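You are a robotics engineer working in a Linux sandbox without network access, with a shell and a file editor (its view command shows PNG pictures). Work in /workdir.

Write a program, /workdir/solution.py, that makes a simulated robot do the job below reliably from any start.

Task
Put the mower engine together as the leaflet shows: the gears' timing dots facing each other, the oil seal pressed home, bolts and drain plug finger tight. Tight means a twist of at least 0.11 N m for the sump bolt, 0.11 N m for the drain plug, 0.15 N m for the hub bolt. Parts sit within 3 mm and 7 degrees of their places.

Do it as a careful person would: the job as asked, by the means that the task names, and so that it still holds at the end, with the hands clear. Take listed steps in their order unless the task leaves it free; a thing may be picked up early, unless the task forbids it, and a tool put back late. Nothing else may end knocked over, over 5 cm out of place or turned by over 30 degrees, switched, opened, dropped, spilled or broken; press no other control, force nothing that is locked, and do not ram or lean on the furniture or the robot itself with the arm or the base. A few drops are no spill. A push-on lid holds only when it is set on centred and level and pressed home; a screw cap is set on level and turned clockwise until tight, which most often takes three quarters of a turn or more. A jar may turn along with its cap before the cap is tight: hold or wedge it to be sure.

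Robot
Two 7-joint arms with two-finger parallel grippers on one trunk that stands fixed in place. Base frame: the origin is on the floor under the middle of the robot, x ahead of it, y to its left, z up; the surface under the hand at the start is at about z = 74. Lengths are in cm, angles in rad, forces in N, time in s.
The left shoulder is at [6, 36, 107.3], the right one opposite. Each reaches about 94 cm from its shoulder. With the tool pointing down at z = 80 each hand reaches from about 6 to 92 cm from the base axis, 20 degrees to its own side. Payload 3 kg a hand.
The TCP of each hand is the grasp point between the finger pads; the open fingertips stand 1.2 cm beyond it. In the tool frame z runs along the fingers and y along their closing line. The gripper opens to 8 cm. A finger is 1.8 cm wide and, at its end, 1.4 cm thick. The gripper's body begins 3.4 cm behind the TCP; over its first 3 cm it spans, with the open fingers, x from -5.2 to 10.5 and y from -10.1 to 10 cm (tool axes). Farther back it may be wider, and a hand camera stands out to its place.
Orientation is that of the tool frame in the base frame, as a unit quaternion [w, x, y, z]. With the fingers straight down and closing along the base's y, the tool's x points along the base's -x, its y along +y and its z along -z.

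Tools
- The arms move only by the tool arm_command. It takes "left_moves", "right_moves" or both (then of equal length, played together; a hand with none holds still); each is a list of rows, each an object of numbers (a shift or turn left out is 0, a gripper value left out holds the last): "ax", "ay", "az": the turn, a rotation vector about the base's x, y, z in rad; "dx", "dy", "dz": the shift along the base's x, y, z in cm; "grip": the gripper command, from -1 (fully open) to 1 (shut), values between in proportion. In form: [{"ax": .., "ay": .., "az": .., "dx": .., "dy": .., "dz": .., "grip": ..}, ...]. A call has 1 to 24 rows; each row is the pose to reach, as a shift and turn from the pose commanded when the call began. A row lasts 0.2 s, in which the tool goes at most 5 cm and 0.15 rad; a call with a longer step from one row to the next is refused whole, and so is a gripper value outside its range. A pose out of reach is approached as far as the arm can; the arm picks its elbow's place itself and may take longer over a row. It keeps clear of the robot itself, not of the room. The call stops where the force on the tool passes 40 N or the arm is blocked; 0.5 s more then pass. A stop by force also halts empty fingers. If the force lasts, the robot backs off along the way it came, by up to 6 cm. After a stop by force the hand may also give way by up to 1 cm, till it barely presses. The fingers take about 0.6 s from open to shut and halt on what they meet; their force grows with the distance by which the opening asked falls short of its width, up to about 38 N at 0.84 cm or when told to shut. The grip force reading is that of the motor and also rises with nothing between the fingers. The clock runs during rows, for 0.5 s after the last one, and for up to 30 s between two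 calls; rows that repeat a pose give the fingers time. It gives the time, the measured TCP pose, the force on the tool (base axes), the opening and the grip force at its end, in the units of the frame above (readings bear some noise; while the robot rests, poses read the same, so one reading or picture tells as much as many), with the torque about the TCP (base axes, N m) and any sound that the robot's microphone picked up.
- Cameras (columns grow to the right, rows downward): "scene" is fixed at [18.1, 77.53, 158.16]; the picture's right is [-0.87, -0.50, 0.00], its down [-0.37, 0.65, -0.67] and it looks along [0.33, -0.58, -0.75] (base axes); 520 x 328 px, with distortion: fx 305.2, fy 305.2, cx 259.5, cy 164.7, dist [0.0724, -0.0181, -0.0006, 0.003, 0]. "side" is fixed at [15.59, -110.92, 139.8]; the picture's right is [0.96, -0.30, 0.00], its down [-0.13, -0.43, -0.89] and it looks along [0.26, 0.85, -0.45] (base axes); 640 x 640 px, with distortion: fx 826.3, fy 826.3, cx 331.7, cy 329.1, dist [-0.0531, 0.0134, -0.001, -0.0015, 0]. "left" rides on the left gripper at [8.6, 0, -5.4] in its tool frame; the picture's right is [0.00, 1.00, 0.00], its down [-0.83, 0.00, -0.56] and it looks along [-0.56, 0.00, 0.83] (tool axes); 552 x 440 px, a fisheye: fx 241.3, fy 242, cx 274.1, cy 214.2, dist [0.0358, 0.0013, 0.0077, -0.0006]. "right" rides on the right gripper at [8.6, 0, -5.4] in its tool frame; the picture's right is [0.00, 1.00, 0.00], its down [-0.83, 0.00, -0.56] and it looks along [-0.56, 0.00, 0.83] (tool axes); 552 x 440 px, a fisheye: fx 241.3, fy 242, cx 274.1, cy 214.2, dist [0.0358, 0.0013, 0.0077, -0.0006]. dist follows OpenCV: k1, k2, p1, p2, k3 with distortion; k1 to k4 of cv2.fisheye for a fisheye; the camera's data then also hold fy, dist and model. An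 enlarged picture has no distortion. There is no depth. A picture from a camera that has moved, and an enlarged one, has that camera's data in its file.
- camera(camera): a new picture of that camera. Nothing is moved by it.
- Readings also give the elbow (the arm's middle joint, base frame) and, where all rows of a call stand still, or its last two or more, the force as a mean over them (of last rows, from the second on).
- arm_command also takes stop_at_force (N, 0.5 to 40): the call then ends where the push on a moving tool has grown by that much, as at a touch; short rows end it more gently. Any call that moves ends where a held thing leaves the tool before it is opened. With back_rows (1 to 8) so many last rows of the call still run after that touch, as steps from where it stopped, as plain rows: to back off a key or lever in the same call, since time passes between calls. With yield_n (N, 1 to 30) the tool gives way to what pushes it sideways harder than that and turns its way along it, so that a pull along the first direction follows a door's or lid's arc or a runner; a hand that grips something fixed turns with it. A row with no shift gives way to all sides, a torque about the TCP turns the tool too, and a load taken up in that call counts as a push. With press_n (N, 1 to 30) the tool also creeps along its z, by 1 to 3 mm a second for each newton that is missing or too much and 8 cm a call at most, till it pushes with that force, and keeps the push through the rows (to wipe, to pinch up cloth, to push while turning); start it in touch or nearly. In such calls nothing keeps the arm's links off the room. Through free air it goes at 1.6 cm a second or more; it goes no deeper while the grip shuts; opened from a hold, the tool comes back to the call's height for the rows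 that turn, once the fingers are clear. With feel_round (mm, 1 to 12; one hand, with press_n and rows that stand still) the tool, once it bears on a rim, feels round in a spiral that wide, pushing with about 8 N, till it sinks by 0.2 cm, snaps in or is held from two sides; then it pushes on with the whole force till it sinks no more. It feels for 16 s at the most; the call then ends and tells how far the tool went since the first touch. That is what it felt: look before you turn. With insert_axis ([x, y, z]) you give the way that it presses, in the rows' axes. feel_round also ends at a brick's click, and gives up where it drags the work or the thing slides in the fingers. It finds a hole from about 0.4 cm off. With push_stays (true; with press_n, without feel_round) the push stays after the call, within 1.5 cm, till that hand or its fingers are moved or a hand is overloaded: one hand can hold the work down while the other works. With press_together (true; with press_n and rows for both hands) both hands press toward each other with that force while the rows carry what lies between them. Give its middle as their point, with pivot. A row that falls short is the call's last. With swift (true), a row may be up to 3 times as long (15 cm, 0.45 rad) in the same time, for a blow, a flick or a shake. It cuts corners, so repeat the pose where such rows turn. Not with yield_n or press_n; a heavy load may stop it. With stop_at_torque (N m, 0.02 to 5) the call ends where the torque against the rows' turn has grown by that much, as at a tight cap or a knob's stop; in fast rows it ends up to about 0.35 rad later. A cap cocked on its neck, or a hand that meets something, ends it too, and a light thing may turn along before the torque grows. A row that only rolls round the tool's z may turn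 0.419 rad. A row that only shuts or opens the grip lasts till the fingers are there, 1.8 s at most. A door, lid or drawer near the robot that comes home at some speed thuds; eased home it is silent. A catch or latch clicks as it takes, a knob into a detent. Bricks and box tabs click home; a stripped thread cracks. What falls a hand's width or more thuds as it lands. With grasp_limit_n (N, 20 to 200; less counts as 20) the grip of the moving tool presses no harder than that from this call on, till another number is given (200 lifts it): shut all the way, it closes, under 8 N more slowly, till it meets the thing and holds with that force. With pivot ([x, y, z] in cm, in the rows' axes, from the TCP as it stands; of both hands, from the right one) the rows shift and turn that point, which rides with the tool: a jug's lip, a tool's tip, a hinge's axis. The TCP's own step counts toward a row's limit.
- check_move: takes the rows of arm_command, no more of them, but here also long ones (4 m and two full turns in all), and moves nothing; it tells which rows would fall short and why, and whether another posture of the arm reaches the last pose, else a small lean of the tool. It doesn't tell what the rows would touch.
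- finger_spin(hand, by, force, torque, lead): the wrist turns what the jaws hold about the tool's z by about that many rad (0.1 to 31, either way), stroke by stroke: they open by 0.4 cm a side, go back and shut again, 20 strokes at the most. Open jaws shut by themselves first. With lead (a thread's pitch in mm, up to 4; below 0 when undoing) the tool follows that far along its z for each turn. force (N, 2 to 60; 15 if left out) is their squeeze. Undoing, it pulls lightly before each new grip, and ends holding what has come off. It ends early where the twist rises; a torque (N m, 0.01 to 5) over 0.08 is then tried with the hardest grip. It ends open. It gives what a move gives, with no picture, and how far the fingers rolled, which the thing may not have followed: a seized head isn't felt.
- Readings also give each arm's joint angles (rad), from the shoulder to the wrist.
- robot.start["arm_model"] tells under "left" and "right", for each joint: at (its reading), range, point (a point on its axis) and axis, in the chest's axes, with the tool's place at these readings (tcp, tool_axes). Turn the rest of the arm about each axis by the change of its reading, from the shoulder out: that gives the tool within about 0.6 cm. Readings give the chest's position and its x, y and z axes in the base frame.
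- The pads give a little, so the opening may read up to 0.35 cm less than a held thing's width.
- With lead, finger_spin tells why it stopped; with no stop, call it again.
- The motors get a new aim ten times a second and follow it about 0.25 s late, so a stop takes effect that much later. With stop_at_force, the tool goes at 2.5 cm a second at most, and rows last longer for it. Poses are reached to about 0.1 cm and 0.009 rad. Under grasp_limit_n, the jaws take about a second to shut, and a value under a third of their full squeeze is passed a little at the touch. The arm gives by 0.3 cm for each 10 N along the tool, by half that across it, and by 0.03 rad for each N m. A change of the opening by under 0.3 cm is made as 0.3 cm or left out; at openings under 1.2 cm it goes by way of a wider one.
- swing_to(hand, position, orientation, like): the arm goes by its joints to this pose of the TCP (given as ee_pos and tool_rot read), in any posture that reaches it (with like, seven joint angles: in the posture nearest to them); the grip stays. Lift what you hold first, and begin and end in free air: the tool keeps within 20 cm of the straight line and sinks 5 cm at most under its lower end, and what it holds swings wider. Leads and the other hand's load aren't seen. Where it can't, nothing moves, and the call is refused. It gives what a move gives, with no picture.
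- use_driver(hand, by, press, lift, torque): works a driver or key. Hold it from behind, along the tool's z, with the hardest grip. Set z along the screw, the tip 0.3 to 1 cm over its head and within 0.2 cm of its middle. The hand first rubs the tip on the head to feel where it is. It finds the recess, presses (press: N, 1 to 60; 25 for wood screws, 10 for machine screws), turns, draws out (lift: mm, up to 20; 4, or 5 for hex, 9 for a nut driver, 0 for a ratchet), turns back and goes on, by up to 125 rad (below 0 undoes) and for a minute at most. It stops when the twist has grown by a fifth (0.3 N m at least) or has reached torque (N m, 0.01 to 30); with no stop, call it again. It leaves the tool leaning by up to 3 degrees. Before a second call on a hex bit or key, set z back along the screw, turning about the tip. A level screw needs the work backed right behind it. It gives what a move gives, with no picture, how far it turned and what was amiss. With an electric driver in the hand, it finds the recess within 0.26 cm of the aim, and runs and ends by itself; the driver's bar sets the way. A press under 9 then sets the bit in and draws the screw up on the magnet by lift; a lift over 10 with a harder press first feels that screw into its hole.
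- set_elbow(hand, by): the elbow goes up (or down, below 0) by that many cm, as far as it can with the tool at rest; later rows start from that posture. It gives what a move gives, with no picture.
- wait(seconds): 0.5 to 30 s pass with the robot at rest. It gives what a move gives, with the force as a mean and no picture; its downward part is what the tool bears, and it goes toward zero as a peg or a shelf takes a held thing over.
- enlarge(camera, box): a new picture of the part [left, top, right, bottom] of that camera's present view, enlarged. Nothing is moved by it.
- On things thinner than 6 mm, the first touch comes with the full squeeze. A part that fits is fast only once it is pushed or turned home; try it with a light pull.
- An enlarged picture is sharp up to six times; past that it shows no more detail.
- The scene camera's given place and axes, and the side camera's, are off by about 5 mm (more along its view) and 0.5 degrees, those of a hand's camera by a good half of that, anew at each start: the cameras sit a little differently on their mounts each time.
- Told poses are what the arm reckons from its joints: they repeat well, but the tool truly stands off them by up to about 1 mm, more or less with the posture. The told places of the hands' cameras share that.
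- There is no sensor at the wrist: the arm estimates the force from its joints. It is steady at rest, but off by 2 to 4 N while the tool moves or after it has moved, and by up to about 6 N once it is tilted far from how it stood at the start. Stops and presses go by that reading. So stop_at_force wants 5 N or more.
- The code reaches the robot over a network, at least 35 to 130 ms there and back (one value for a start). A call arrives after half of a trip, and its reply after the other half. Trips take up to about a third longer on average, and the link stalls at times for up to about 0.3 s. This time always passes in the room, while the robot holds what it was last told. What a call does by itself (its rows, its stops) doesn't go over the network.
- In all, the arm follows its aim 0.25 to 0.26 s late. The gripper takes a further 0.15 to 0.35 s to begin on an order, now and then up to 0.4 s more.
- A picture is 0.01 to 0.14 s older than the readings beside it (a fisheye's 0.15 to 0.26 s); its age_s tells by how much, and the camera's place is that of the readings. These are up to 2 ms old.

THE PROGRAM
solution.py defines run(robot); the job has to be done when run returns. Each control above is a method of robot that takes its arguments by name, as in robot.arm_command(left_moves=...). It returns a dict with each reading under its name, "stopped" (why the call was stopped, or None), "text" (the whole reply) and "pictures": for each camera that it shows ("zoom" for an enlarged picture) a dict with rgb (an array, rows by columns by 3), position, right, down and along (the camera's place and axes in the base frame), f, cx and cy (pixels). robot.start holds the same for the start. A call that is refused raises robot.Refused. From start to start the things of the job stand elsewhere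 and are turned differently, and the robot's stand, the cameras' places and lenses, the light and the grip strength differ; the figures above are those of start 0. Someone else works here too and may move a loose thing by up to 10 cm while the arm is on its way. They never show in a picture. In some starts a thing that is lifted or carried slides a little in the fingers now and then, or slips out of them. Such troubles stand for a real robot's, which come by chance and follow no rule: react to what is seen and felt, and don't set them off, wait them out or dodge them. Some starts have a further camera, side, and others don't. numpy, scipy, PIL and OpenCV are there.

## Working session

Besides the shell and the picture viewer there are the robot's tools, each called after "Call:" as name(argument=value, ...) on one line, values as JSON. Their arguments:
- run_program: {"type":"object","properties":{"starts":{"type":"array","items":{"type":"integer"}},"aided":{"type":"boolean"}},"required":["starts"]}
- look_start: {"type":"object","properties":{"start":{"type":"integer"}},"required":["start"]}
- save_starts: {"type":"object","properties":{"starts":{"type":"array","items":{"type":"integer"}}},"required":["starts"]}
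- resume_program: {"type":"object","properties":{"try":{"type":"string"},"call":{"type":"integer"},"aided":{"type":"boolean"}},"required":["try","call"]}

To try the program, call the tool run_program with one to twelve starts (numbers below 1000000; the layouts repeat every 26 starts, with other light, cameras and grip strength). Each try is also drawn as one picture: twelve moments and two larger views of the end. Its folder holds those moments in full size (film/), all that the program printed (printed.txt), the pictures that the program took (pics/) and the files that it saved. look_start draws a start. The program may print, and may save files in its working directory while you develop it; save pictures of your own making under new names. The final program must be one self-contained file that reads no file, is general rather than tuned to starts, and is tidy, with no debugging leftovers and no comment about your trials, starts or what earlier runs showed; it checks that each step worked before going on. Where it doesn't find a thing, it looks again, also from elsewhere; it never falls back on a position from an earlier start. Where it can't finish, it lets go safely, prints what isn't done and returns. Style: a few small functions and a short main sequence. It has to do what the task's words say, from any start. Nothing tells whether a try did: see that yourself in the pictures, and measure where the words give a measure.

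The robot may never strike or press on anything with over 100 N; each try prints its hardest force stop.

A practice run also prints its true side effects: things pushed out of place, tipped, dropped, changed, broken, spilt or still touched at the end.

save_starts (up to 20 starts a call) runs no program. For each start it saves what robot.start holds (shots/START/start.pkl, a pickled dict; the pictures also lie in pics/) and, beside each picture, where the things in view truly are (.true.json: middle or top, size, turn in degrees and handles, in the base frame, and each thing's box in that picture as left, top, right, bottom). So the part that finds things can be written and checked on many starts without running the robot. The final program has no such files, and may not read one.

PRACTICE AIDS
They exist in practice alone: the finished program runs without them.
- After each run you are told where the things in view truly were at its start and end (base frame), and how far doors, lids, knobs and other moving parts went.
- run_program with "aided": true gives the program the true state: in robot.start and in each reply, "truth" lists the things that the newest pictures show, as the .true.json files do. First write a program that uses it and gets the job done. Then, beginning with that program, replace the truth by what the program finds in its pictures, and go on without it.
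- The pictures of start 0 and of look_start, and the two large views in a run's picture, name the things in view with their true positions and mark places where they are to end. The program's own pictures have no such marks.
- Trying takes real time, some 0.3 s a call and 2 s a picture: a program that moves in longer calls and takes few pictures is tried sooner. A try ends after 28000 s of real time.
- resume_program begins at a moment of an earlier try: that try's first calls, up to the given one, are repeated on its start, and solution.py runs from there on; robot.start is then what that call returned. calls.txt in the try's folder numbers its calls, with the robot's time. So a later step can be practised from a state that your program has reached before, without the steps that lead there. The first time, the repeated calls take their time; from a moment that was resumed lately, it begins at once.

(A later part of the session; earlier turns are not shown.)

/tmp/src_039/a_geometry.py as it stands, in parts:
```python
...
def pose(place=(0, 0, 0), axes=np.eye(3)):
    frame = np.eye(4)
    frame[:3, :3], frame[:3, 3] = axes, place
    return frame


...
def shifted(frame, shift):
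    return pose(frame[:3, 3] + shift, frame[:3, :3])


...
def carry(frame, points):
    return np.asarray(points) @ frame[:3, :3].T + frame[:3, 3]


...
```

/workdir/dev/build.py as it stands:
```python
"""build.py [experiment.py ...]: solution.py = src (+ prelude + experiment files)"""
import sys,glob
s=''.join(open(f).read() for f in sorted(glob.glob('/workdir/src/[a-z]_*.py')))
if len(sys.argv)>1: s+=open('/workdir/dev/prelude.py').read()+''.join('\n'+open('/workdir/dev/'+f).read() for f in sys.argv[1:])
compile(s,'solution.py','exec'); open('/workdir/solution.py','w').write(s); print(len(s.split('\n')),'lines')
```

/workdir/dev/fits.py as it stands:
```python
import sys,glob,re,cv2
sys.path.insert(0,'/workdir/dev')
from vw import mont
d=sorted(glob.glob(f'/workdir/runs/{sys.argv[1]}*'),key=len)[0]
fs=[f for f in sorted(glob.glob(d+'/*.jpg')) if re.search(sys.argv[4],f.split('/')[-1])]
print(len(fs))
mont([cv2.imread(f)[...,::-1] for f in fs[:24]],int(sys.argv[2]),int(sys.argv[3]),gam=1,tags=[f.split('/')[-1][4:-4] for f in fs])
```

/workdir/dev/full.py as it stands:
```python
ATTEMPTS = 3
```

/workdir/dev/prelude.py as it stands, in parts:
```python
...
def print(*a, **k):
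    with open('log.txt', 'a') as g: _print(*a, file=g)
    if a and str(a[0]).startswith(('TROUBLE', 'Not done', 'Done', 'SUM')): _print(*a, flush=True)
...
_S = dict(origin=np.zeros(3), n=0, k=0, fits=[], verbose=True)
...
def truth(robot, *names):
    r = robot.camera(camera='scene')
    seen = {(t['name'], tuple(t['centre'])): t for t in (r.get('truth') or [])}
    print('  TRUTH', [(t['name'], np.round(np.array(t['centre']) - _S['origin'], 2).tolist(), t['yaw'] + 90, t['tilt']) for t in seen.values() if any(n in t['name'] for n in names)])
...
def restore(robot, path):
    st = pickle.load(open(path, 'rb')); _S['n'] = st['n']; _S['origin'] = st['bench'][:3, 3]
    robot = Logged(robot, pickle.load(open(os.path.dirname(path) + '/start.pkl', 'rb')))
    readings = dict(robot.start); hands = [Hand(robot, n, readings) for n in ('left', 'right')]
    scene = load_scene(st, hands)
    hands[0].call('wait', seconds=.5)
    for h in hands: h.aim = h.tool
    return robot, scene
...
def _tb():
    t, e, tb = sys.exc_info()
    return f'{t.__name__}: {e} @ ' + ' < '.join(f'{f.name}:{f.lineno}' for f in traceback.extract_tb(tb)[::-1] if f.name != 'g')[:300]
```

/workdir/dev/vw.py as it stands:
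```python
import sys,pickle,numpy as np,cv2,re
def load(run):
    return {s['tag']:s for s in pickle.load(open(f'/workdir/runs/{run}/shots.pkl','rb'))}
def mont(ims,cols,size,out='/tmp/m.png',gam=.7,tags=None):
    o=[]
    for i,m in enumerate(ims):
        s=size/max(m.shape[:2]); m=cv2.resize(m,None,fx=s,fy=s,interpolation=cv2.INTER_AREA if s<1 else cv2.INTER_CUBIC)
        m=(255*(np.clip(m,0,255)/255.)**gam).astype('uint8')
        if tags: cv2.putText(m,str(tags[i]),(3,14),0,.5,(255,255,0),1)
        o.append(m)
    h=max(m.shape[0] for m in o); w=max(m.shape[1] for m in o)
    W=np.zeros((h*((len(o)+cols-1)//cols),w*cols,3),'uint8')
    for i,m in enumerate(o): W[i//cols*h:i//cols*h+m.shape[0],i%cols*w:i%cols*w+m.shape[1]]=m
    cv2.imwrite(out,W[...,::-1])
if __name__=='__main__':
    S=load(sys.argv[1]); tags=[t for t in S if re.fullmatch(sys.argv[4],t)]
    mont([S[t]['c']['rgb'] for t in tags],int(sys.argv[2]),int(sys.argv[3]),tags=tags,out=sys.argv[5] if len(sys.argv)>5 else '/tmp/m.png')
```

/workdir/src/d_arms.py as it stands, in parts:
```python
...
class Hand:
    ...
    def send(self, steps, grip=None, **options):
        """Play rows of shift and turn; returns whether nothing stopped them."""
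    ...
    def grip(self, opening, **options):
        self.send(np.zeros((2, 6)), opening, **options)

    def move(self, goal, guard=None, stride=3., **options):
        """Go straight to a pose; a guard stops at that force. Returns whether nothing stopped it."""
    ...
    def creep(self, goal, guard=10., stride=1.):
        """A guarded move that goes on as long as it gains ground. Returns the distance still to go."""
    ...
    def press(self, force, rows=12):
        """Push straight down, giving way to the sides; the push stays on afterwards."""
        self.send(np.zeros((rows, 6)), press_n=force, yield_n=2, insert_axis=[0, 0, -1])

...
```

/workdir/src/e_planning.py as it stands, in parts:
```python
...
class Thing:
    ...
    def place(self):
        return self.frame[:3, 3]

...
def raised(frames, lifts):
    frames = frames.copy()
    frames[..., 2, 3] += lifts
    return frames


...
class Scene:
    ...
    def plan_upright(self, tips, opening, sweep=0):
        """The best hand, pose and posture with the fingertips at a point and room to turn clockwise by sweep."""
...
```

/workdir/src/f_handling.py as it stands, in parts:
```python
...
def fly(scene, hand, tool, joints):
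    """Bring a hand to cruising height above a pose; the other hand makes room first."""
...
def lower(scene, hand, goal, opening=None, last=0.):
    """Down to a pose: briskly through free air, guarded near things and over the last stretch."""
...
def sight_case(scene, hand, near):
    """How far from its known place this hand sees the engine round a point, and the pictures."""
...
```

```bash
cd /workdir; dev/ov 040_start5; dev/ov 040_start9;  grep -h "TRUTH.*dowel" runs/040_start9/log.txt runs/040_start0/log.txt| cut -c1-200; N=$(grep -B3 'met something on its way' runs/040_start5/log.txt | head -1 | awk '{print $1}'); dev/lg 040_start5 $((N-4)) $((N+3)) . 200
```

```text
@79 crank gear;make_way@79 ;Trouble: the hand met something on its way down.;@106 crank gear;make_way@106 ,-0.06/6.94/.70;@170 camshaft,0.05/2.45/.80;@201 strainer,0.08/5.88/.64;@227 governor gear,0.09/7.09/.89;@255 washer,0.00/9.20/.00,-0.09/9.11/.81;@290 spool;make_way@290 ;Trouble: the spool is not where it was.;@321 spool;make_way@321 ;Trouble: the spool is not where it was.;@343 spool;make_way@343 ;Trouble: the spool is not where it was.;

@66 crank gear;REPLAN,0.00/7.00/.00,0.02/7.02/.85;@110 camshaft,0.02/2.42/.84;@142 strainer,-0.00/5.80/.71;@174 governor gear,0.02/7.02/.86;@207 washer,-0.11/9.09/.91;@236 spool,0.10/9.15/.87;@269 dowel,0.18/6.98/.85,-0.02/6.96/.78;@319 dowel,0.44/7.24/.69,-0.23/7.00/.75;@369 gasket,-0.19/7.81/.93;@398 cover,0.10/8.22/.79;@430 sump bolt,0.44/8.16/.21,-0.19/7.53/.29;Trouble: the sump bolt is not seen in its place.;@503 sump bolt,-0.07/7.65/.82;@529 sump bolt,-0.05/7.67/.79;@560 sump bolt;make_way@560 ,-0.03/7.69/.78;@619 sump bolt;Trouble: the sump bolt is not in sight.;@654 sump bolt;make_way@654 ;Trouble: no hand gets at the sump bolt.;@692 sump bolt;Trouble: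 the sump bolt is not in sight.;

  TRUTH [('dowel pin', [22.19, -21.6, 1.27], 22.0, 0), ('dowel pin', [-1.01, 11.1, 8.07], 150.0, 3)]
  TRUTH [('dowel pin', [-2.01, -6.3, 8.37], 247.0, 4), ('dowel pin', [-1.01, 11.1, 8.07], 150.0, 3)]
  TRUTH [('dowel pin', [22.24, -22.05, 1.2], 16.0, 0), ('dowel pin', [-0.86, 11.15, 8.0], 81.0, 0)]
  TRUTH [('dowel pin', [-1.86, -6.25, 8.1], 188.0, 4), ('dowel pin', [-0.86, 11.15, 8.0], 81.0, 0)]
>> install 79 t181 crank gear
>> make_way 79 t181 
>> approach 79 t181 crank gear@[-14.2,6.2,1.1] right cost 7.5 wNone
 80 t186 arm_c l 6x[0.0,0.0,7.02] -> [-0.29,-14.73,34.06] side -150 tilt 14.9 F[1.8,-1.3,0.2] o8.02 g0.1
 81 t189 swing l -> [-18.09,44.35,38.05] side 180 tilt 0.1 F[1.8,-0.3,1.3] o8.02 g0.0 dq 0.03
 82 t194 swing r -> [-14.33,6.2,33.93] side 10 tilt 40.8 F[0.9,-0.2,-1.0] o8.02 g0.1 dq 0.06
 83 t194 arm_c r 2x[0.0,0.0,0.0] g8.0 -> [-14.33,6.2,33.93] side 10 tilt 40.7 F[0.8,-0.2,-0.9] o8.02 g0.1
 84 t196 arm_c r 8x[0.0,0.0,-21.13] -> [-14.28,6.15,19.44] side 10 tilt 40.8 F[1.5,-0.9,-1.6] o8.02 g0.1 right hand out of reach,approached as far as the arm can: row 5 (row 5: the arm would meet the 
 85 t197 arm_c r 9x[-0.05,0.05,-6.61] {'saf': 10.0} -> [-14.28,6.15,19.45] side 10 tilt 40.8 F[1.4,-0.8,-1.5] o8.02 g0.0 right hand out of reach,approached as far as the arm can: row 1 (row 1: the arm
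Trouble: the hand met something on its way down.
>> withdraw 85 t197
 86 t199 arm_c r 8x[0.0,0.0,14.51] -> [-14.32,6.26,33.98] side 10 tilt 40.8 F[0.3,-0.8,-1.9] o8.02 g0.0
>> take_stock 86 t199
```

```bash
cd /workdir; grep -m1 "out of reach" runs/040_start5/log.txt | cut -c150-520; dev/lg 040_start5 290 302 . 170; dev/lg 040_start9 338 368 '^>>|TRUTH|stopped|heard|press|GAUGE|fit.*dowel' 200; python3 dev/fits.py 040_start5 3 450 '_0(29|30|32|33).*spool'
```

```text
right hand out of reach, approached as far as the arm can: row 5 (row 5: the arm would meet the other arm; short by 3.1 cm and 0.0 rad)
>> install 290 t542 spool
>> make_way 290 t542 
>> approach 290 t542 spool@[13.1,3.0,0.7] left cost 6.7 wNone
 291 t547 arm_c r 6x[0.0,0.0,6.95] -> [6.0,-9.49,33.99] side -150 tilt 15.0 F[-0.1,-0.1,-0.9] o8.02 g0.0
 292 t550 swing r -> [-18.06,-79.78,37.99] side 180 tilt 0.1 F[0.4,0.5,-2.2] o8.02 g0.1 dq 0.04
 293 t553 swing l -> [14.07,2.9,34.08] side 180 tilt 21.8 F[-1.8,-0.6,0.8] o2.47 g0.1 dq 0.04
 294 t555 arm_c l 2x[0.0,0.0,0.0] g8.0 -> [14.02,3.01,34.03] side 180 tilt 22.0 F[-1.8,-1.7,2.9] o8.02 g0.0
 296 t557 arm_c l 8x[0.01,0.0,-21.45] -> [14.05,3.01,12.59] side 180 tilt 21.8 F[0.8,-1.9,1.6] o8.02 g0.1
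 fit_0297_062_spool share 0.00 at [13.108 2.981 0.006] yaw 0.0 moved [0. 0. 0.]
Trouble: the spool is not where it was.
>> withdraw 297 t557
 298 t560 arm_c l 10x[0.0,0.0,21.5] -> [14.08,3.05,34.17] side 180 tilt 21.7 F[0.1,-1.4,0.9] o8.02 g0.0
>> take_stock 298 t560
 299 t562 swing l -> [-6.7,-40.02,34.06] side -180 tilt 0.2 F[1.9,-0.9,0.5] o8.02 g0.0 dq 0.01
 301 t568 swing l -> [8.05,-36.11,34.06] side -0 tilt 15.2 F[1.2,-2.9,2.2] o8.02 g0.2 dq 0.07
 fit_0341_066_dowel share 0.93 at [-1.82 -6.266 8.851] yaw -135.0 axis [-0.003 -0.001 1. ] moved [0.07 0.07 0.056]
 fit_0341_067_dowel share 0.94 at [-1.827 -6.263 8.843] yaw -135.0 axis [-0.002 -0.009 1. ] moved [0.064 0.073 0.048] turned [0.47 0.069 0.001]
 345 t559 arm_c r 9x[0.0,0.0,-1.6] {'saf': 10} -> [-1.98,-6.38,10.12] side 45 tilt 0.4 F[-0.5,0.4,0.4] o0.88 g26.5 stopped in row 8 (right hand): TOUCH
 346 t560 arm_c r 5x[-0.08,-0.08,-0.67] {'saf': 10} -> [-1.99,-6.38,10.12] side 45 tilt 0.6 F[-0.5,-0.2,1.8] o0.88 g26.9 stopped in row 4 (right hand): TOUCH
 347 t563 arm_c r 12x[0.0,0.0,0.0] {'press_n': 25,'yield_n': 2,'insert_axis': [0,0,-1]} -> [-1.91,-6.31,9.58] side 45 tilt 1.4 F[-0.3,-0.8,23.7] o0.88 g26.8
 348 t565 arm_c r 5x[0.0,0.0,0.0] {'press_n': 2,'yield_n': 2,'insert_axis': [0,0,-1]} -> [-1.91,-6.31,9.57] side 45 tilt 0.6 F[-1.3,-1.0,3.8] o0.9 g27.2
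>> gauge 350 t568 dowel@[-1.9,-6.3,8.0] 1.50
 fit_0352_070_dowel share 0.69 at [-1.92 -6.345 7.3 ] yaw 0.1 moved [-0.024 0.05 0.038]
GAUGE dowel 0.44 z 7.24 share 0.69
>> push 352 t568 dowel@[-1.9,-6.3,8.4] 
 360 t582 arm_c r 23x[-0.04,-0.06,-5.03] {'saf': 10} -> [-1.94,-6.36,10.92] side 30 tilt 0.2 F[-2.1,1.4,1.4] o0.0 g20.8 stopped in row 22 (right hand): TOUCH
 362 t586 arm_c r 10x[0.0,0.0,0.0] {'press_n': 30} -> [-1.94,-6.37,10.89] side 30 tilt 0.6 F[-10.4,-5.7,31.0] o0.0 g20.5
 364 t590 arm_c r 5x[0.0,0.0,0.0] {'press_n': 2} -> [-1.95,-6.38,10.87] side 30 tilt 0.2 F[-2.1,1.8,1.6] o0.0 g21.0
>> gauge 366 t594 dowel@[-1.9,-6.3,8.4] 1.50
 fit_0368_073_dowel share 0.75 at [-1.957 -6.332 7.092] yaw 0.1 moved [ 0.008 0.014 -0.035]
GAUGE dowel -0.23 z 7.00 share 0.75
 TRUTH [('dowel pin',[-2.01,-6.3,8.37],247.0,4),('dowel pin',[-1.01,11.1,8.07],150.0,3)]
2
```

```bash
cd /workdir; cat > dev/z2.py <<'EOF'
def run(robot):
    robot, scene = restore(robot, '/workdir/runs/040_start9/state_0369.pkl'); _S['aided'] = True
    try:
        truth(robot, 'dowel')
        thing = min((t for t in scene.things if t.kind == 'dowel'), key=lambda t: t.place[1])
        hand, tool, joints = scene.plan_upright(thing.place + (thing.model.height + 1.2) * Z, .3)
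        fly(scene, hand, tool, joints)
        lower(scene, hand, raised(tool, 3.5), 2)
        tool = shifted(tool, sight_case(scene, hand, thing.place)[0])
        hand.grip(0)
        hand.creep(raised(tool, -1.6), 10, .25)
        for f in (15, 30, 30):
            hand.press(f); truth(robot, 'dowel')
        hand.send(np.outer([.25, .5, .75, 1, 1, 1], [0, 0, -.25, 0, 0, 0])); truth(robot, 'dowel')
        hand.press(30)
        hand.send(np.outer([.25, .5, .75, 1, 1, 1], [0, 0, -.5, 0, 0, 0])); truth(robot, 'dowel')
        hand.press(20)
        a = np.linspace(0, 4 * math.pi, 17)[1:]
        hand.send(np.c_[.1 * np.sin(a), .1 * (1 - np.cos(a)) * np.sign(2 * math.pi - a), 0 * a, 0 * a, 0 * a, 0 * a], press_n=25); truth(robot, 'dowel')
        hand.press(2, 5)
        hand.move(raised(hand.tool, 2), stride=.7); truth(robot, 'dowel')
        p = carry(scene.bench, (1.5, -5.2, 9.2))
        hand.move(pose(p + 2.5 * Z, hand.tool[:3, :3])); hand.creep(pose(p - .5 * Z, hand.tool[:3, :3]), 10, .25)
        hand.move(raised(hand.tool, 5), stride=.7)
    except Exception: print('TROUBLE', _tb())
    print('SUM', _S['n'])
EOF
ls runs/040_start9/state_03*; python3 dev/build.py full.py z2.py
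```

```text
runs/040_start9/state_0319.pkl
runs/040_start9/state_0369.pkl
runs/040_start9/state_0398.pkl
2014 lines
```

Call:
resume_program(try="040_start9", call=369, aided=true)

```text
start 9: the program ran to its end; ended at 648 s after 33 calls; force stops 0; side effects: none; picture: runs/042_start9/film.png
truly, at the start (base frame, cm): crank gear middle [76.4, 39.9, 75.1], turned -28.0 degrees; camshaft middle [45.6, 11.5, 78.0], turned 26.0 degrees; governor gear middle [88.4, 55.4, 75.1], turned 53.0 degrees; governor spool middle [75.4, 9.9, 74.7], turned -174.0 degrees; oil strainer middle [55.8, -34.6, 75.5], turned -9.0 degrees; thrust washer middle [44.5, -13.5, 75.5], turned -90.0 degrees; dowel pin middle [80.3, -13.8, 75.2], turned -68.0 degrees; dowel pin middle [58.8, -38.7, 75.2], turned -153.0 degrees; sump gasket middle [66.1, -18.8, 75.3], turned -90.0 degrees; sump cover middle [50.3, 43.3, 76.6], turned 111.0 degrees; drive pulley middle [62.0, 26.3, 74.9], turned -58.0 degrees; drive hub middle [72.2, 1.5, 75.6], turned -152.0 degrees; oil seal middle [70.2, 16.8, 74.4], turned 89.0 degrees; sump bolt middle [44.9, -2.3, 74.6], turned 176.0 degrees; sump bolt middle [48.9, -34.2, 74.6], turned 174.0 degrees; sump bolt middle [63.4, -31.2, 75.2], turned -91.0 degrees
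truly, at the end (base frame, cm): crank gear middle [58.0, 7.8, 82.1], turned -90.0 degrees; camshaft middle [58.0, 13.2, 80.4], turned -90.0 degrees; governor gear middle [53.0, 11.9, 82.1], turned 64.0 degrees; governor spool middle [53.0, 11.9, 83.8], turned -38.0 degrees; oil strainer middle [52.6, 5.4, 81.3], turned -114.0 degrees; thrust washer middle [58.0, 7.8, 83.3], turned -20.0 degrees; dowel pin middle [56.0, 1.5, 82.0], turned 157.0 degrees; dowel pin middle [57.1, 18.9, 82.0], turned 60.0 degrees; sump gasket middle [66.1, -18.8, 75.3], turned -90.0 degrees; sump cover middle [50.3, 43.3, 76.6], turned 111.0 degrees; drive hub middle [72.2, 1.5, 75.6], turned -152.0 degrees; oil seal middle [70.2, 16.8, 74.4], turned 89.0 degrees; sump bolt middle [44.9, -2.3, 74.6], turned 176.0 degrees; sump bolt middle [48.9, -34.2, 74.6], turned 174.0 degrees; sump bolt middle [63.4, -31.2, 75.2], turned -91.0 degrees; sump bolt middle [72.4, -7.1, 74.6], turned -92.0 degrees
SUM 402
```

```bash
cd /workdir; sed -E "s/\('dowel pin', \[-1.01[^)]*\)//" runs/042_start9/log.txt | grep -E "TRUTH|press|stopped|6x" | sed -E 's/ M\[[^]]*\]//; s/; the commanded.*//; s/, .yield_n.*\]\}/ yield/; s/ +/ /g' | cut -c1-190
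```

```text
 TRUTH [('dowel pin', [-2.01, -6.3, 8.37], 247.0, 4), ]
 380 t614 arm_c l 23x[-0.02, 0.03, -5.17, 0.0, 0.0, 0.0] {'stop_at_force': 10} -> [-2.0, -6.29, 10.81] side 100 tilt 0.0 F[-1.4, -1.1, 1.9] o0.0 g20.1 stopped in row 21 (left hand): the forc
 381 t615 arm_c l 6x[-0.01, 0.0, -0.8, 0.0, 0.0, 0.0] {'stop_at_force': 10} -> [-2.01, -6.29, 10.8] side 100 tilt 0.0 F[-1.9, -0.5, 1.6] o0.0 g20.3 stopped in row 4 (left hand): the force on
 382 t618 arm_c l 12x[0.0, 0.0, 0.0, 0.0, 0.0, 0.0] {'press_n': 15 yield -> [-2.12, -6.33, 10.66] side 100 tilt 0.5 F[-3.6, -1.2, 14.7] o0.0 g19.6
 TRUTH [('dowel pin', [-2.01, -6.3, 8.27], 247.0, 0), ]
 384 t621 arm_c l 12x[0.0, 0.0, 0.0, 0.0, 0.0, 0.0] {'press_n': 30 yield -> [-2.09, -6.32, 10.45] side 100 tilt 0.7 F[-2.2, 0.9, 29.8] o0.0 g20.0
 TRUTH [('dowel pin', [-2.01, -6.3, 8.07], 247.0, 0), ]
 386 t624 arm_c l 12x[0.0, 0.0, 0.0, 0.0, 0.0, 0.0] {'press_n': 30 yield -> [-2.09, -6.32, 10.45] side 100 tilt 0.7 F[-2.2, 0.9, 29.7] o0.0 g19.7
 TRUTH [('dowel pin', [-2.01, -6.3, 8.07], 247.0, 0), ]
 388 t626 arm_c l 6x[0.0, 0.0, -0.25, 0.0, 0.0, 0.0] -> [-2.09, -6.32, 10.45] side 100 tilt 0.7 F[-4.5, 2.5, 36.1] o0.0 g20.4
 TRUTH [('dowel pin', [-2.01, -6.3, 8.07], 247.0, 0), ]
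 390 t629 arm_c l 12x[0.0, 0.0, 0.0, 0.0, 0.0, 0.0] {'press_n': 30 yield -> [-2.09, -6.32, 10.45] side 100 tilt 0.9 F[-0.7, -1.5, 28.9] o0.0 g20.1
 391 t631 arm_c l 6x[0.0, 0.0, -0.5, 0.0, 0.0, 0.0] -> [-2.09, -6.32, 10.45] side 100 tilt 1.0 F[-4.6, 1.3, 39.2] o0.0 g20.0
 TRUTH [('dowel pin', [-2.01, -6.3, 8.07], 247.0, 0), ]
 393 t634 arm_c l 12x[0.0, 0.0, 0.0, 0.0, 0.0, 0.0] {'press_n': 20 yield -> [-2.09, -6.3, 10.45] side 100 tilt 0.7 F[-0.5, 0.7, 22.3] o0.0 g20.3
 394 t638 arm_c l 16x[-0.0, -0.0, 0.0, 0.0, 0.0, 0.0] {'press_n': 25} -> [-2.09, -6.32, 10.45] side 100 tilt 0.7 F[0.1, -1.0, 24.0] o0.0 g19.8
 TRUTH [('dowel pin', [-2.01, -6.3, 8.07], 247.0, 0), ]
 396 t640 arm_c l 5x[0.0, 0.0, 0.0, 0.0, 0.0, 0.0] {'press_n': 2 yield -> [-2.24, -6.19, 10.48] side 100 tilt 0.7 F[-0.2, -2.4, 2.7] o0.0 g19.3
 TRUTH [('dowel pin', [-2.11, -6.3, 8.07], 247.0, 3), ]
 400 t645 arm_c l 14x[0.0, 0.0, -3.0, 0.0, 0.0, 0.0] {'stop_at_force': 10} -> [1.39, -5.16, 10.53] side 101 tilt 1.0 F[0.9, 0.2, 0.9] o0.0 g20.4 stopped in row 8 (left hand): the force on th
 401 t646 arm_c l 10x[0.04, -0.07, -1.76, -0.0, -0.0, -0.0] {'stop_at_force': 10} -> [1.4, -5.11, 10.51] side 100 tilt 0.9 F[-0.3, -0.3, -0.6] o0.0 g20.3 stopped in row 4 (left hand): the fo
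```

```bash
cd /workdir; dev/lg 040_start9 430 466 '^>>|TRUTH|stopped|heard|press|GAUGE|fit.*bolt| g[0-9]\.[0-9] |saf' 200; python3 dev/fits.py 040_start9 4 380 '_04[3-6].*sumpbolt'
```

```text
>> install 430 t689 sump bolt
>> approach 430 t689 sump bolt@[5.5,-38.9,0.6] right cost 3.0 w1.25
 432 t710 swing l -> [-28.26,54.23,38.07] side -180 tilt 0.2 F[-1.8,-1.3,-0.3] o5.18 g0.1 dq 0.03
 433 t712 swing r -> [5.3,-41.94,33.96] side -93 tilt 15.0 F[-3.1,2.1,-0.5] o1.66 g0.0 dq 0.12
 434 t714 arm_c r 2x[0.0,0.0,0.0] g8.0 -> [5.29,-41.95,33.94] side -93 tilt 14.9 F[-3.1,2.0,-0.7] o7.94 g0.1
 fit_0437_089_sumpbolt share 0.64 at [ 5.337 -36.536 0.337] yaw -153.7 axis [-0.036 -0.994 0.103] moved [-0.036 0.059 -0.019] turned [ 0.539 -1.216 0.676]
 fit_0437_090_sumpbolt share 0.61 at [ 5.335 -36.605 0.362] yaw -156.4 axis [-0.027 -0.993 0.113] moved [-0.037 -0.01 0.003] turned [0.067 1.481 0.866]
 439 t721 arm_c r 8x[0.0,0.0,-5.72] {'saf': 10.0} -> [5.1,-42.16,5.23] side -91 tilt 14.9 F[-1.9,-0.8,-0.9] o7.94 g0.1
 fit_0440_091_sumpbolt share 0.69 at [ 5.315 -36.601 0.511] yaw -13.9 axis [-0.007 -0.995 0.1 ] moved [-0.05 -0.057 0.149] turned [0.79 1.409 1.043]
 fit_0440_092_sumpbolt share 0.66 at [ 5.328 -36.549 0.362] yaw -14.0 axis [-0.009 -0.994 0.113] moved [-0.037 -0.004 0.003] turned [-0.036 -1.326 1.214]
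>> pick 440 t721 sump bolt@[5.3,-39.1,0.7] right cost 3.0 w1.25
 441 t724 arm_c r 2x[0.0,0.0,0.0] g2.1 -> [5.12,-42.2,5.25] side -91 tilt 14.9 F[-1.9,-0.4,-0.8] o2.32 g0.1
 442 t726 arm_c r 9x[0.09,0.04,-3.5,-0.0,0.0,0.02] {'saf': 10.0} -> [5.22,-42.19,1.76] side -90 tilt 14.9 F[0.1,-0.4,-1.3] o2.32 g0.1
 443 t727 arm_c r 2x[0.0,0.0,0.0] g0.0 {'grasp_limit_n': 200} -> [5.22,-42.19,1.76] side -90 tilt 14.9 F[0.1,-0.4,-1.3] o1.19 g26.7
>> insert 443 t727 right cost 3.0 w1.25
 451 t740 arm_c r 4x[0.0,0.0,-1.01] {'saf': 10.0} -> [4.81,-5.32,17.71] side 135 tilt 68.6 F[-2.6,-0.5,-1.7] o1.19 g26.8
 fit_0452_093_sumpbolt share 0.85 at [ 4.418 -4.825 12.113] yaw 103.8 axis [0.001 0.002 1. ] moved [0.004 0.042 0.093] turned [-0.001 -0.003 -1.443]
 fit_0452_094_sumpbolt share 0.85 at [ 4.424 -4.8 12.12 ] yaw 104.2 axis [-0.001 -0.004 1. ] moved [0.01 0.066 0.099] turned [ 0.357 -0.078 -1.061]
 456 t745 arm_c r 18x[0.0,0.0,-3.78] {'saf': 10} -> [5.0,-5.46,13.77] side 136 tilt 68.4 F[2.3,-1.3,3.7] o1.21 g27.2
 457 t747 arm_c r 2x[0.0,0.0,0.0] g2.5 -> [5.01,-5.47,13.75] side 136 tilt 68.3 F[-1.9,0.3,-1.4] o2.5 g0.1
>> gauge 458 t749 sump bolt@[4.3,-4.8,10.3] 1.50
 fit_0460_097_sumpbolt share 0.21 at [ 4.441 -4.937 8.356] yaw -29.0 moved [-0.017 -0.006 0.143] turned [0. 0. 0.877]
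GAUGE sump bolt 0.44 z 8.16 share 0.21
 462 t754 swing r -> [-2.76,-1.36,33.99] side -150 tilt 15.0 F[-1.1,0.8,-2.9] o2.5 g0.0 dq 0.02
 463 t756 arm_c r 5x[0.0,0.0,-7.0] g8.0 -> [-2.84,-1.37,26.94] side -150 tilt 15.0 F[-1.3,2.8,-3.0] o7.96 g0.2
>> gauge 463 t756 sump bolt@[4.3,-4.8,10.3] 1.50
 fit_0465_099_sumpbolt share 0.29 at [ 4.365 -4.786 7.635] yaw 10.9 moved [-0.008 -0.006 0.01 ] turned [ 0. 0. -1.199]
GAUGE sump bolt -0.19 z 7.53 share 0.29
>> withdraw 465 t756
>> take_stock 466 t758
8
```

View /tmp/m.png

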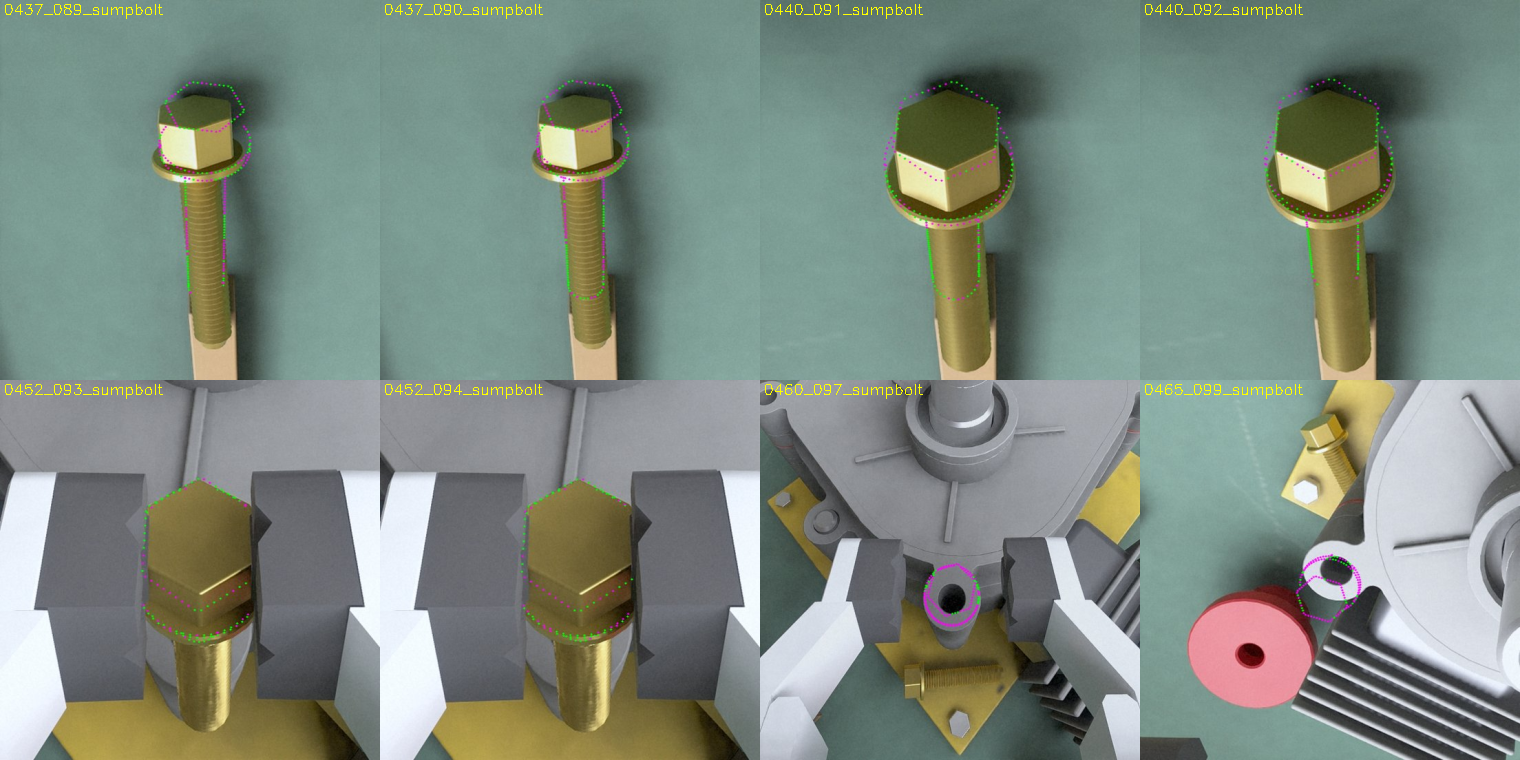

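```bash
cd /workdir; dev/lg 040_start9 452 458 . 200
```

```text
 455 t741 arm_c r 3x[-0.04,-0.07,-0.39] -> [4.73,-5.34,17.29] side 135 tilt 68.6 F[-2.9,-0.6,-1.6] o1.19 g27.4
 456 t745 arm_c r 18x[0.0,0.0,-3.78] {'saf': 10} -> [5.0,-5.46,13.77] side 136 tilt 68.4 F[2.3,-1.3,3.7] o1.21 g27.2
 457 t747 arm_c r 2x[0.0,0.0,0.0] g2.5 -> [5.01,-5.47,13.75] side 136 tilt 68.3 F[-1.9,0.3,-1.4] o2.5 g0.1
 458 t749 arm_c r 7x[0.01,-0.01,2.48] -> [4.79,-5.37,15.97] side 136 tilt 68.3 F[-2.3,-0.6,-3.0] o2.5 g0.1
>> gauge 458 t749 sump bolt@[4.3,-4.8,10.3] 1.50
 fit_0460_096_cover share 0.75 at [ 0.076 -0.051 8.313] yaw 0.1 moved [-0.004 -0.051 0.073]
 fit_0460_097_sumpbolt share 0.21 at [ 4.441 -4.937 8.356] yaw -29.0 moved [-0.017 -0.006 0.143] turned [0. 0. 0.877]
GAUGE sump bolt 0.44 z 8.16 share 0.21
```

```bash
cd /workdir; dev/lg 040_start12 864 880 '^>>|fit.*plug| g[0-9]\.[0-9] |saf' 190; dev/lg 040_start12 905 912 'fit.*plug| g[0-9]\.[0-9] |saf' 190; dev/lg 040_start12 470 488 '^>>|swing|fit| g[0-9]\.[0-9] |stop' 250 | tail -12;  python3 dev/fits.py 040_start12 4 380 '_0(8[6-9]|9[0-4]).*drainplug'
```

```text
>> install 864 t1557 drain plug
>> approach 864 t1557 drain plug@[-6.0,-37.3,4.6] right cost 2.0 w1.7
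 866 t1563 swing l -> [-33.14,59.14,38.13] side 180 tilt 0.5 F[-0.7,0.3,-0.3] o2.42 g0.2 dq 0.03
 867 t1566 swing r -> [-6.02,-37.27,34.02] side -37 tilt 0.2 F[-0.6,0.3,0.2] o2.44 g0.0 dq 0.08
 868 t1568 arm_c r 2x[0.0,0.0,0.0] g8.0 -> [-6.02,-37.29,34.01] side -37 tilt 0.2 F[-0.6,0.4,0.2] o7.96 g0.2
 fit_0871_181_drainplug share 0.81 at [ -6.179 -37.271 3.484] yaw -0.5 moved [-0.048 0.011 -0.024] turned [0. 0. 1.184]
 873 t1573 arm_c r 4x[0.0,0.0,-1.37] {'saf': 10.0} -> [-6.23,-37.31,9.6] side -31 tilt 0.2 F[0.2,-0.6,0.2] o7.96 g0.1
 fit_0874_182_drainplug share 0.82 at [ -6.18 -37.267 3.48 ] yaw -0.2 moved [-0.001 0.003 -0.005] turned [ 0. 0. -0.988]
>> pick 874 t1573 drain plug@[-6.2,-37.3,4.6] right cost 2.0 w1.7
 875 t1574 arm_c r 2x[0.0,0.0,0.0] g2.6 -> [-6.23,-37.32,9.61] side -31 tilt 0.2 F[0.1,-0.7,0.2] o2.63 g0.1
 876 t1577 arm_c r 9x[-0.01,0.02,-3.5] {'saf': 10.0} -> [-6.23,-37.31,6.14] side -30 tilt 0.1 F[-0.4,0.1,0.7] o2.63 g0.0
 877 t1578 arm_c r 2x[0.0,0.0,0.0] g0.0 {'grasp_limit_n': 200} -> [-6.23,-37.31,6.14] side -30 tilt 0.1 F[-0.5,0.0,0.7] o2.07 g44.5
 878 t1579 arm_c r 2x[0.0,0.0,0.0] g2.6 -> [-6.24,-37.31,6.14] side -30 tilt 0.1 F[-0.5,-0.1,0.8] o2.57 g0.0
>> withdraw 878 t1579
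>> take_stock 879 t1582
 880 t1585 swing r -> [-15.87,-32.47,34.05] side -90 tilt 14.9 F[0.2,-0.9,0.3] o2.57 g0.0 dq 0.01
 905 t1629 arm_c r 4x[0.0,0.0,-1.2] {'saf': 10.0} -> [-5.96,-37.44,9.8] side 152 tilt 15.2 F[0.9,-0.3,0.0] o7.97 g0.1
 fit_0906_184_drainplug share 0.70 at [ -5.959 -37.422 3.434] yaw 3.2 moved [-0.032 -0. -0.026] turned [0. 0. 0.413]
 907 t1631 arm_c r 2x[0.0,0.0,0.0] g2.6 -> [-5.96,-37.45,9.8] side 152 tilt 15.2 F[0.9,-0.3,-0.1] o2.57 g0.0
 908 t1634 arm_c r 10x[-0.01,-0.01,-3.55,-0.0,-0.0,0.03] {'saf': 10.0} -> [-5.95,-37.43,6.24] side 153 tilt 15.2 F[-0.3,0.0,0.0] o2.57 g0.0
 909 t1635 arm_c r 2x[0.0,0.0,0.0] g0.0 {'grasp_limit_n': 200} -> [-5.95,-37.43,6.24] side 153 tilt 15.2 F[-0.3,-0.1,0.1] o2.06 g44.2
 910 t1636 arm_c r 2x[0.0,0.0,0.0] g2.6 -> [-5.95,-37.43,6.24] side 153 tilt 15.2 F[-0.2,-0.1,0.1] o2.56 g0.0
 912 t1640 swing r -> [-11.69,-41.67,34.0] side 150 tilt 15.0 F[0.1,-1.2,0.3] o2.56 g0.2 dq 0.03
 fit_0477_116_sumpbolt share 0.83 at [ -1.995 -16.708 0.356] yaw 157.5 axis [-0.025 0.993 0.113] moved [ 0.041 -0.022 -0.003] turned [-0.051 2.295 0.43 ]
 fit_0480_117_sumpbolt share 0.75 at [ -2.01 -16.707 0.285] yaw 167.7 axis [-0.03 0.993 0.116] moved [ 0.015 0.001 -0.071] turned [0.131 1.004 0.391]
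 fit_0480_118_sumpbolt share 0.76 at [ -1.988 -16.701 0.357] yaw 168.1 axis [-0.028 0.993 0.113] moved [ 0.036 0.008 -0.002] turned [-0.029 1.181 0.334]
>> pick 480 t792 sump bolt@[-2.1,-14.1,0.7] left cost 10.1 wNone
 481 t794 arm_c l 2x[0.0,0.0,0.0] g2.0 -> [-2.53,-16.68,5.07] side 49 tilt 1.9 F[-0.9,0.0,0.8] o2.04 g0.1
 483 t798 arm_c l 2x[0.0,0.0,0.0] g0.0 {'grasp_limit_n': 200} -> [-2.73,-16.88,1.6] side 49 tilt 2.3 F[-4.8,-0.6,1.1] o0.79 g43.8
>> set_down 483 t798 
 484 t799 arm_c l 17x[0.0,0.0,14.95] -> [-2.52,-16.71,3.52] side 49 tilt 2.0 F[-1.0,-0.2,-0.9] o0.0 g30.4 stopped in row 3 (left hand): the held thing left the tool
>> withdraw 484 t799
 485 t800 arm_c l 2x[0.0,0.0,0.0] g0.0 -> [-2.51,-16.71,3.53] side 49 tilt 2.0 F[-1.1,-0.2,-1.1] o0.0 g30.6
>> take_stock 487 t805
 488 t808 swing l -> [-19.31,-30.9,34.04] side -60 tilt 15.1 F[-0.6,0.6,-0.1] o0.0 g31.5 dq 0.06
6
```

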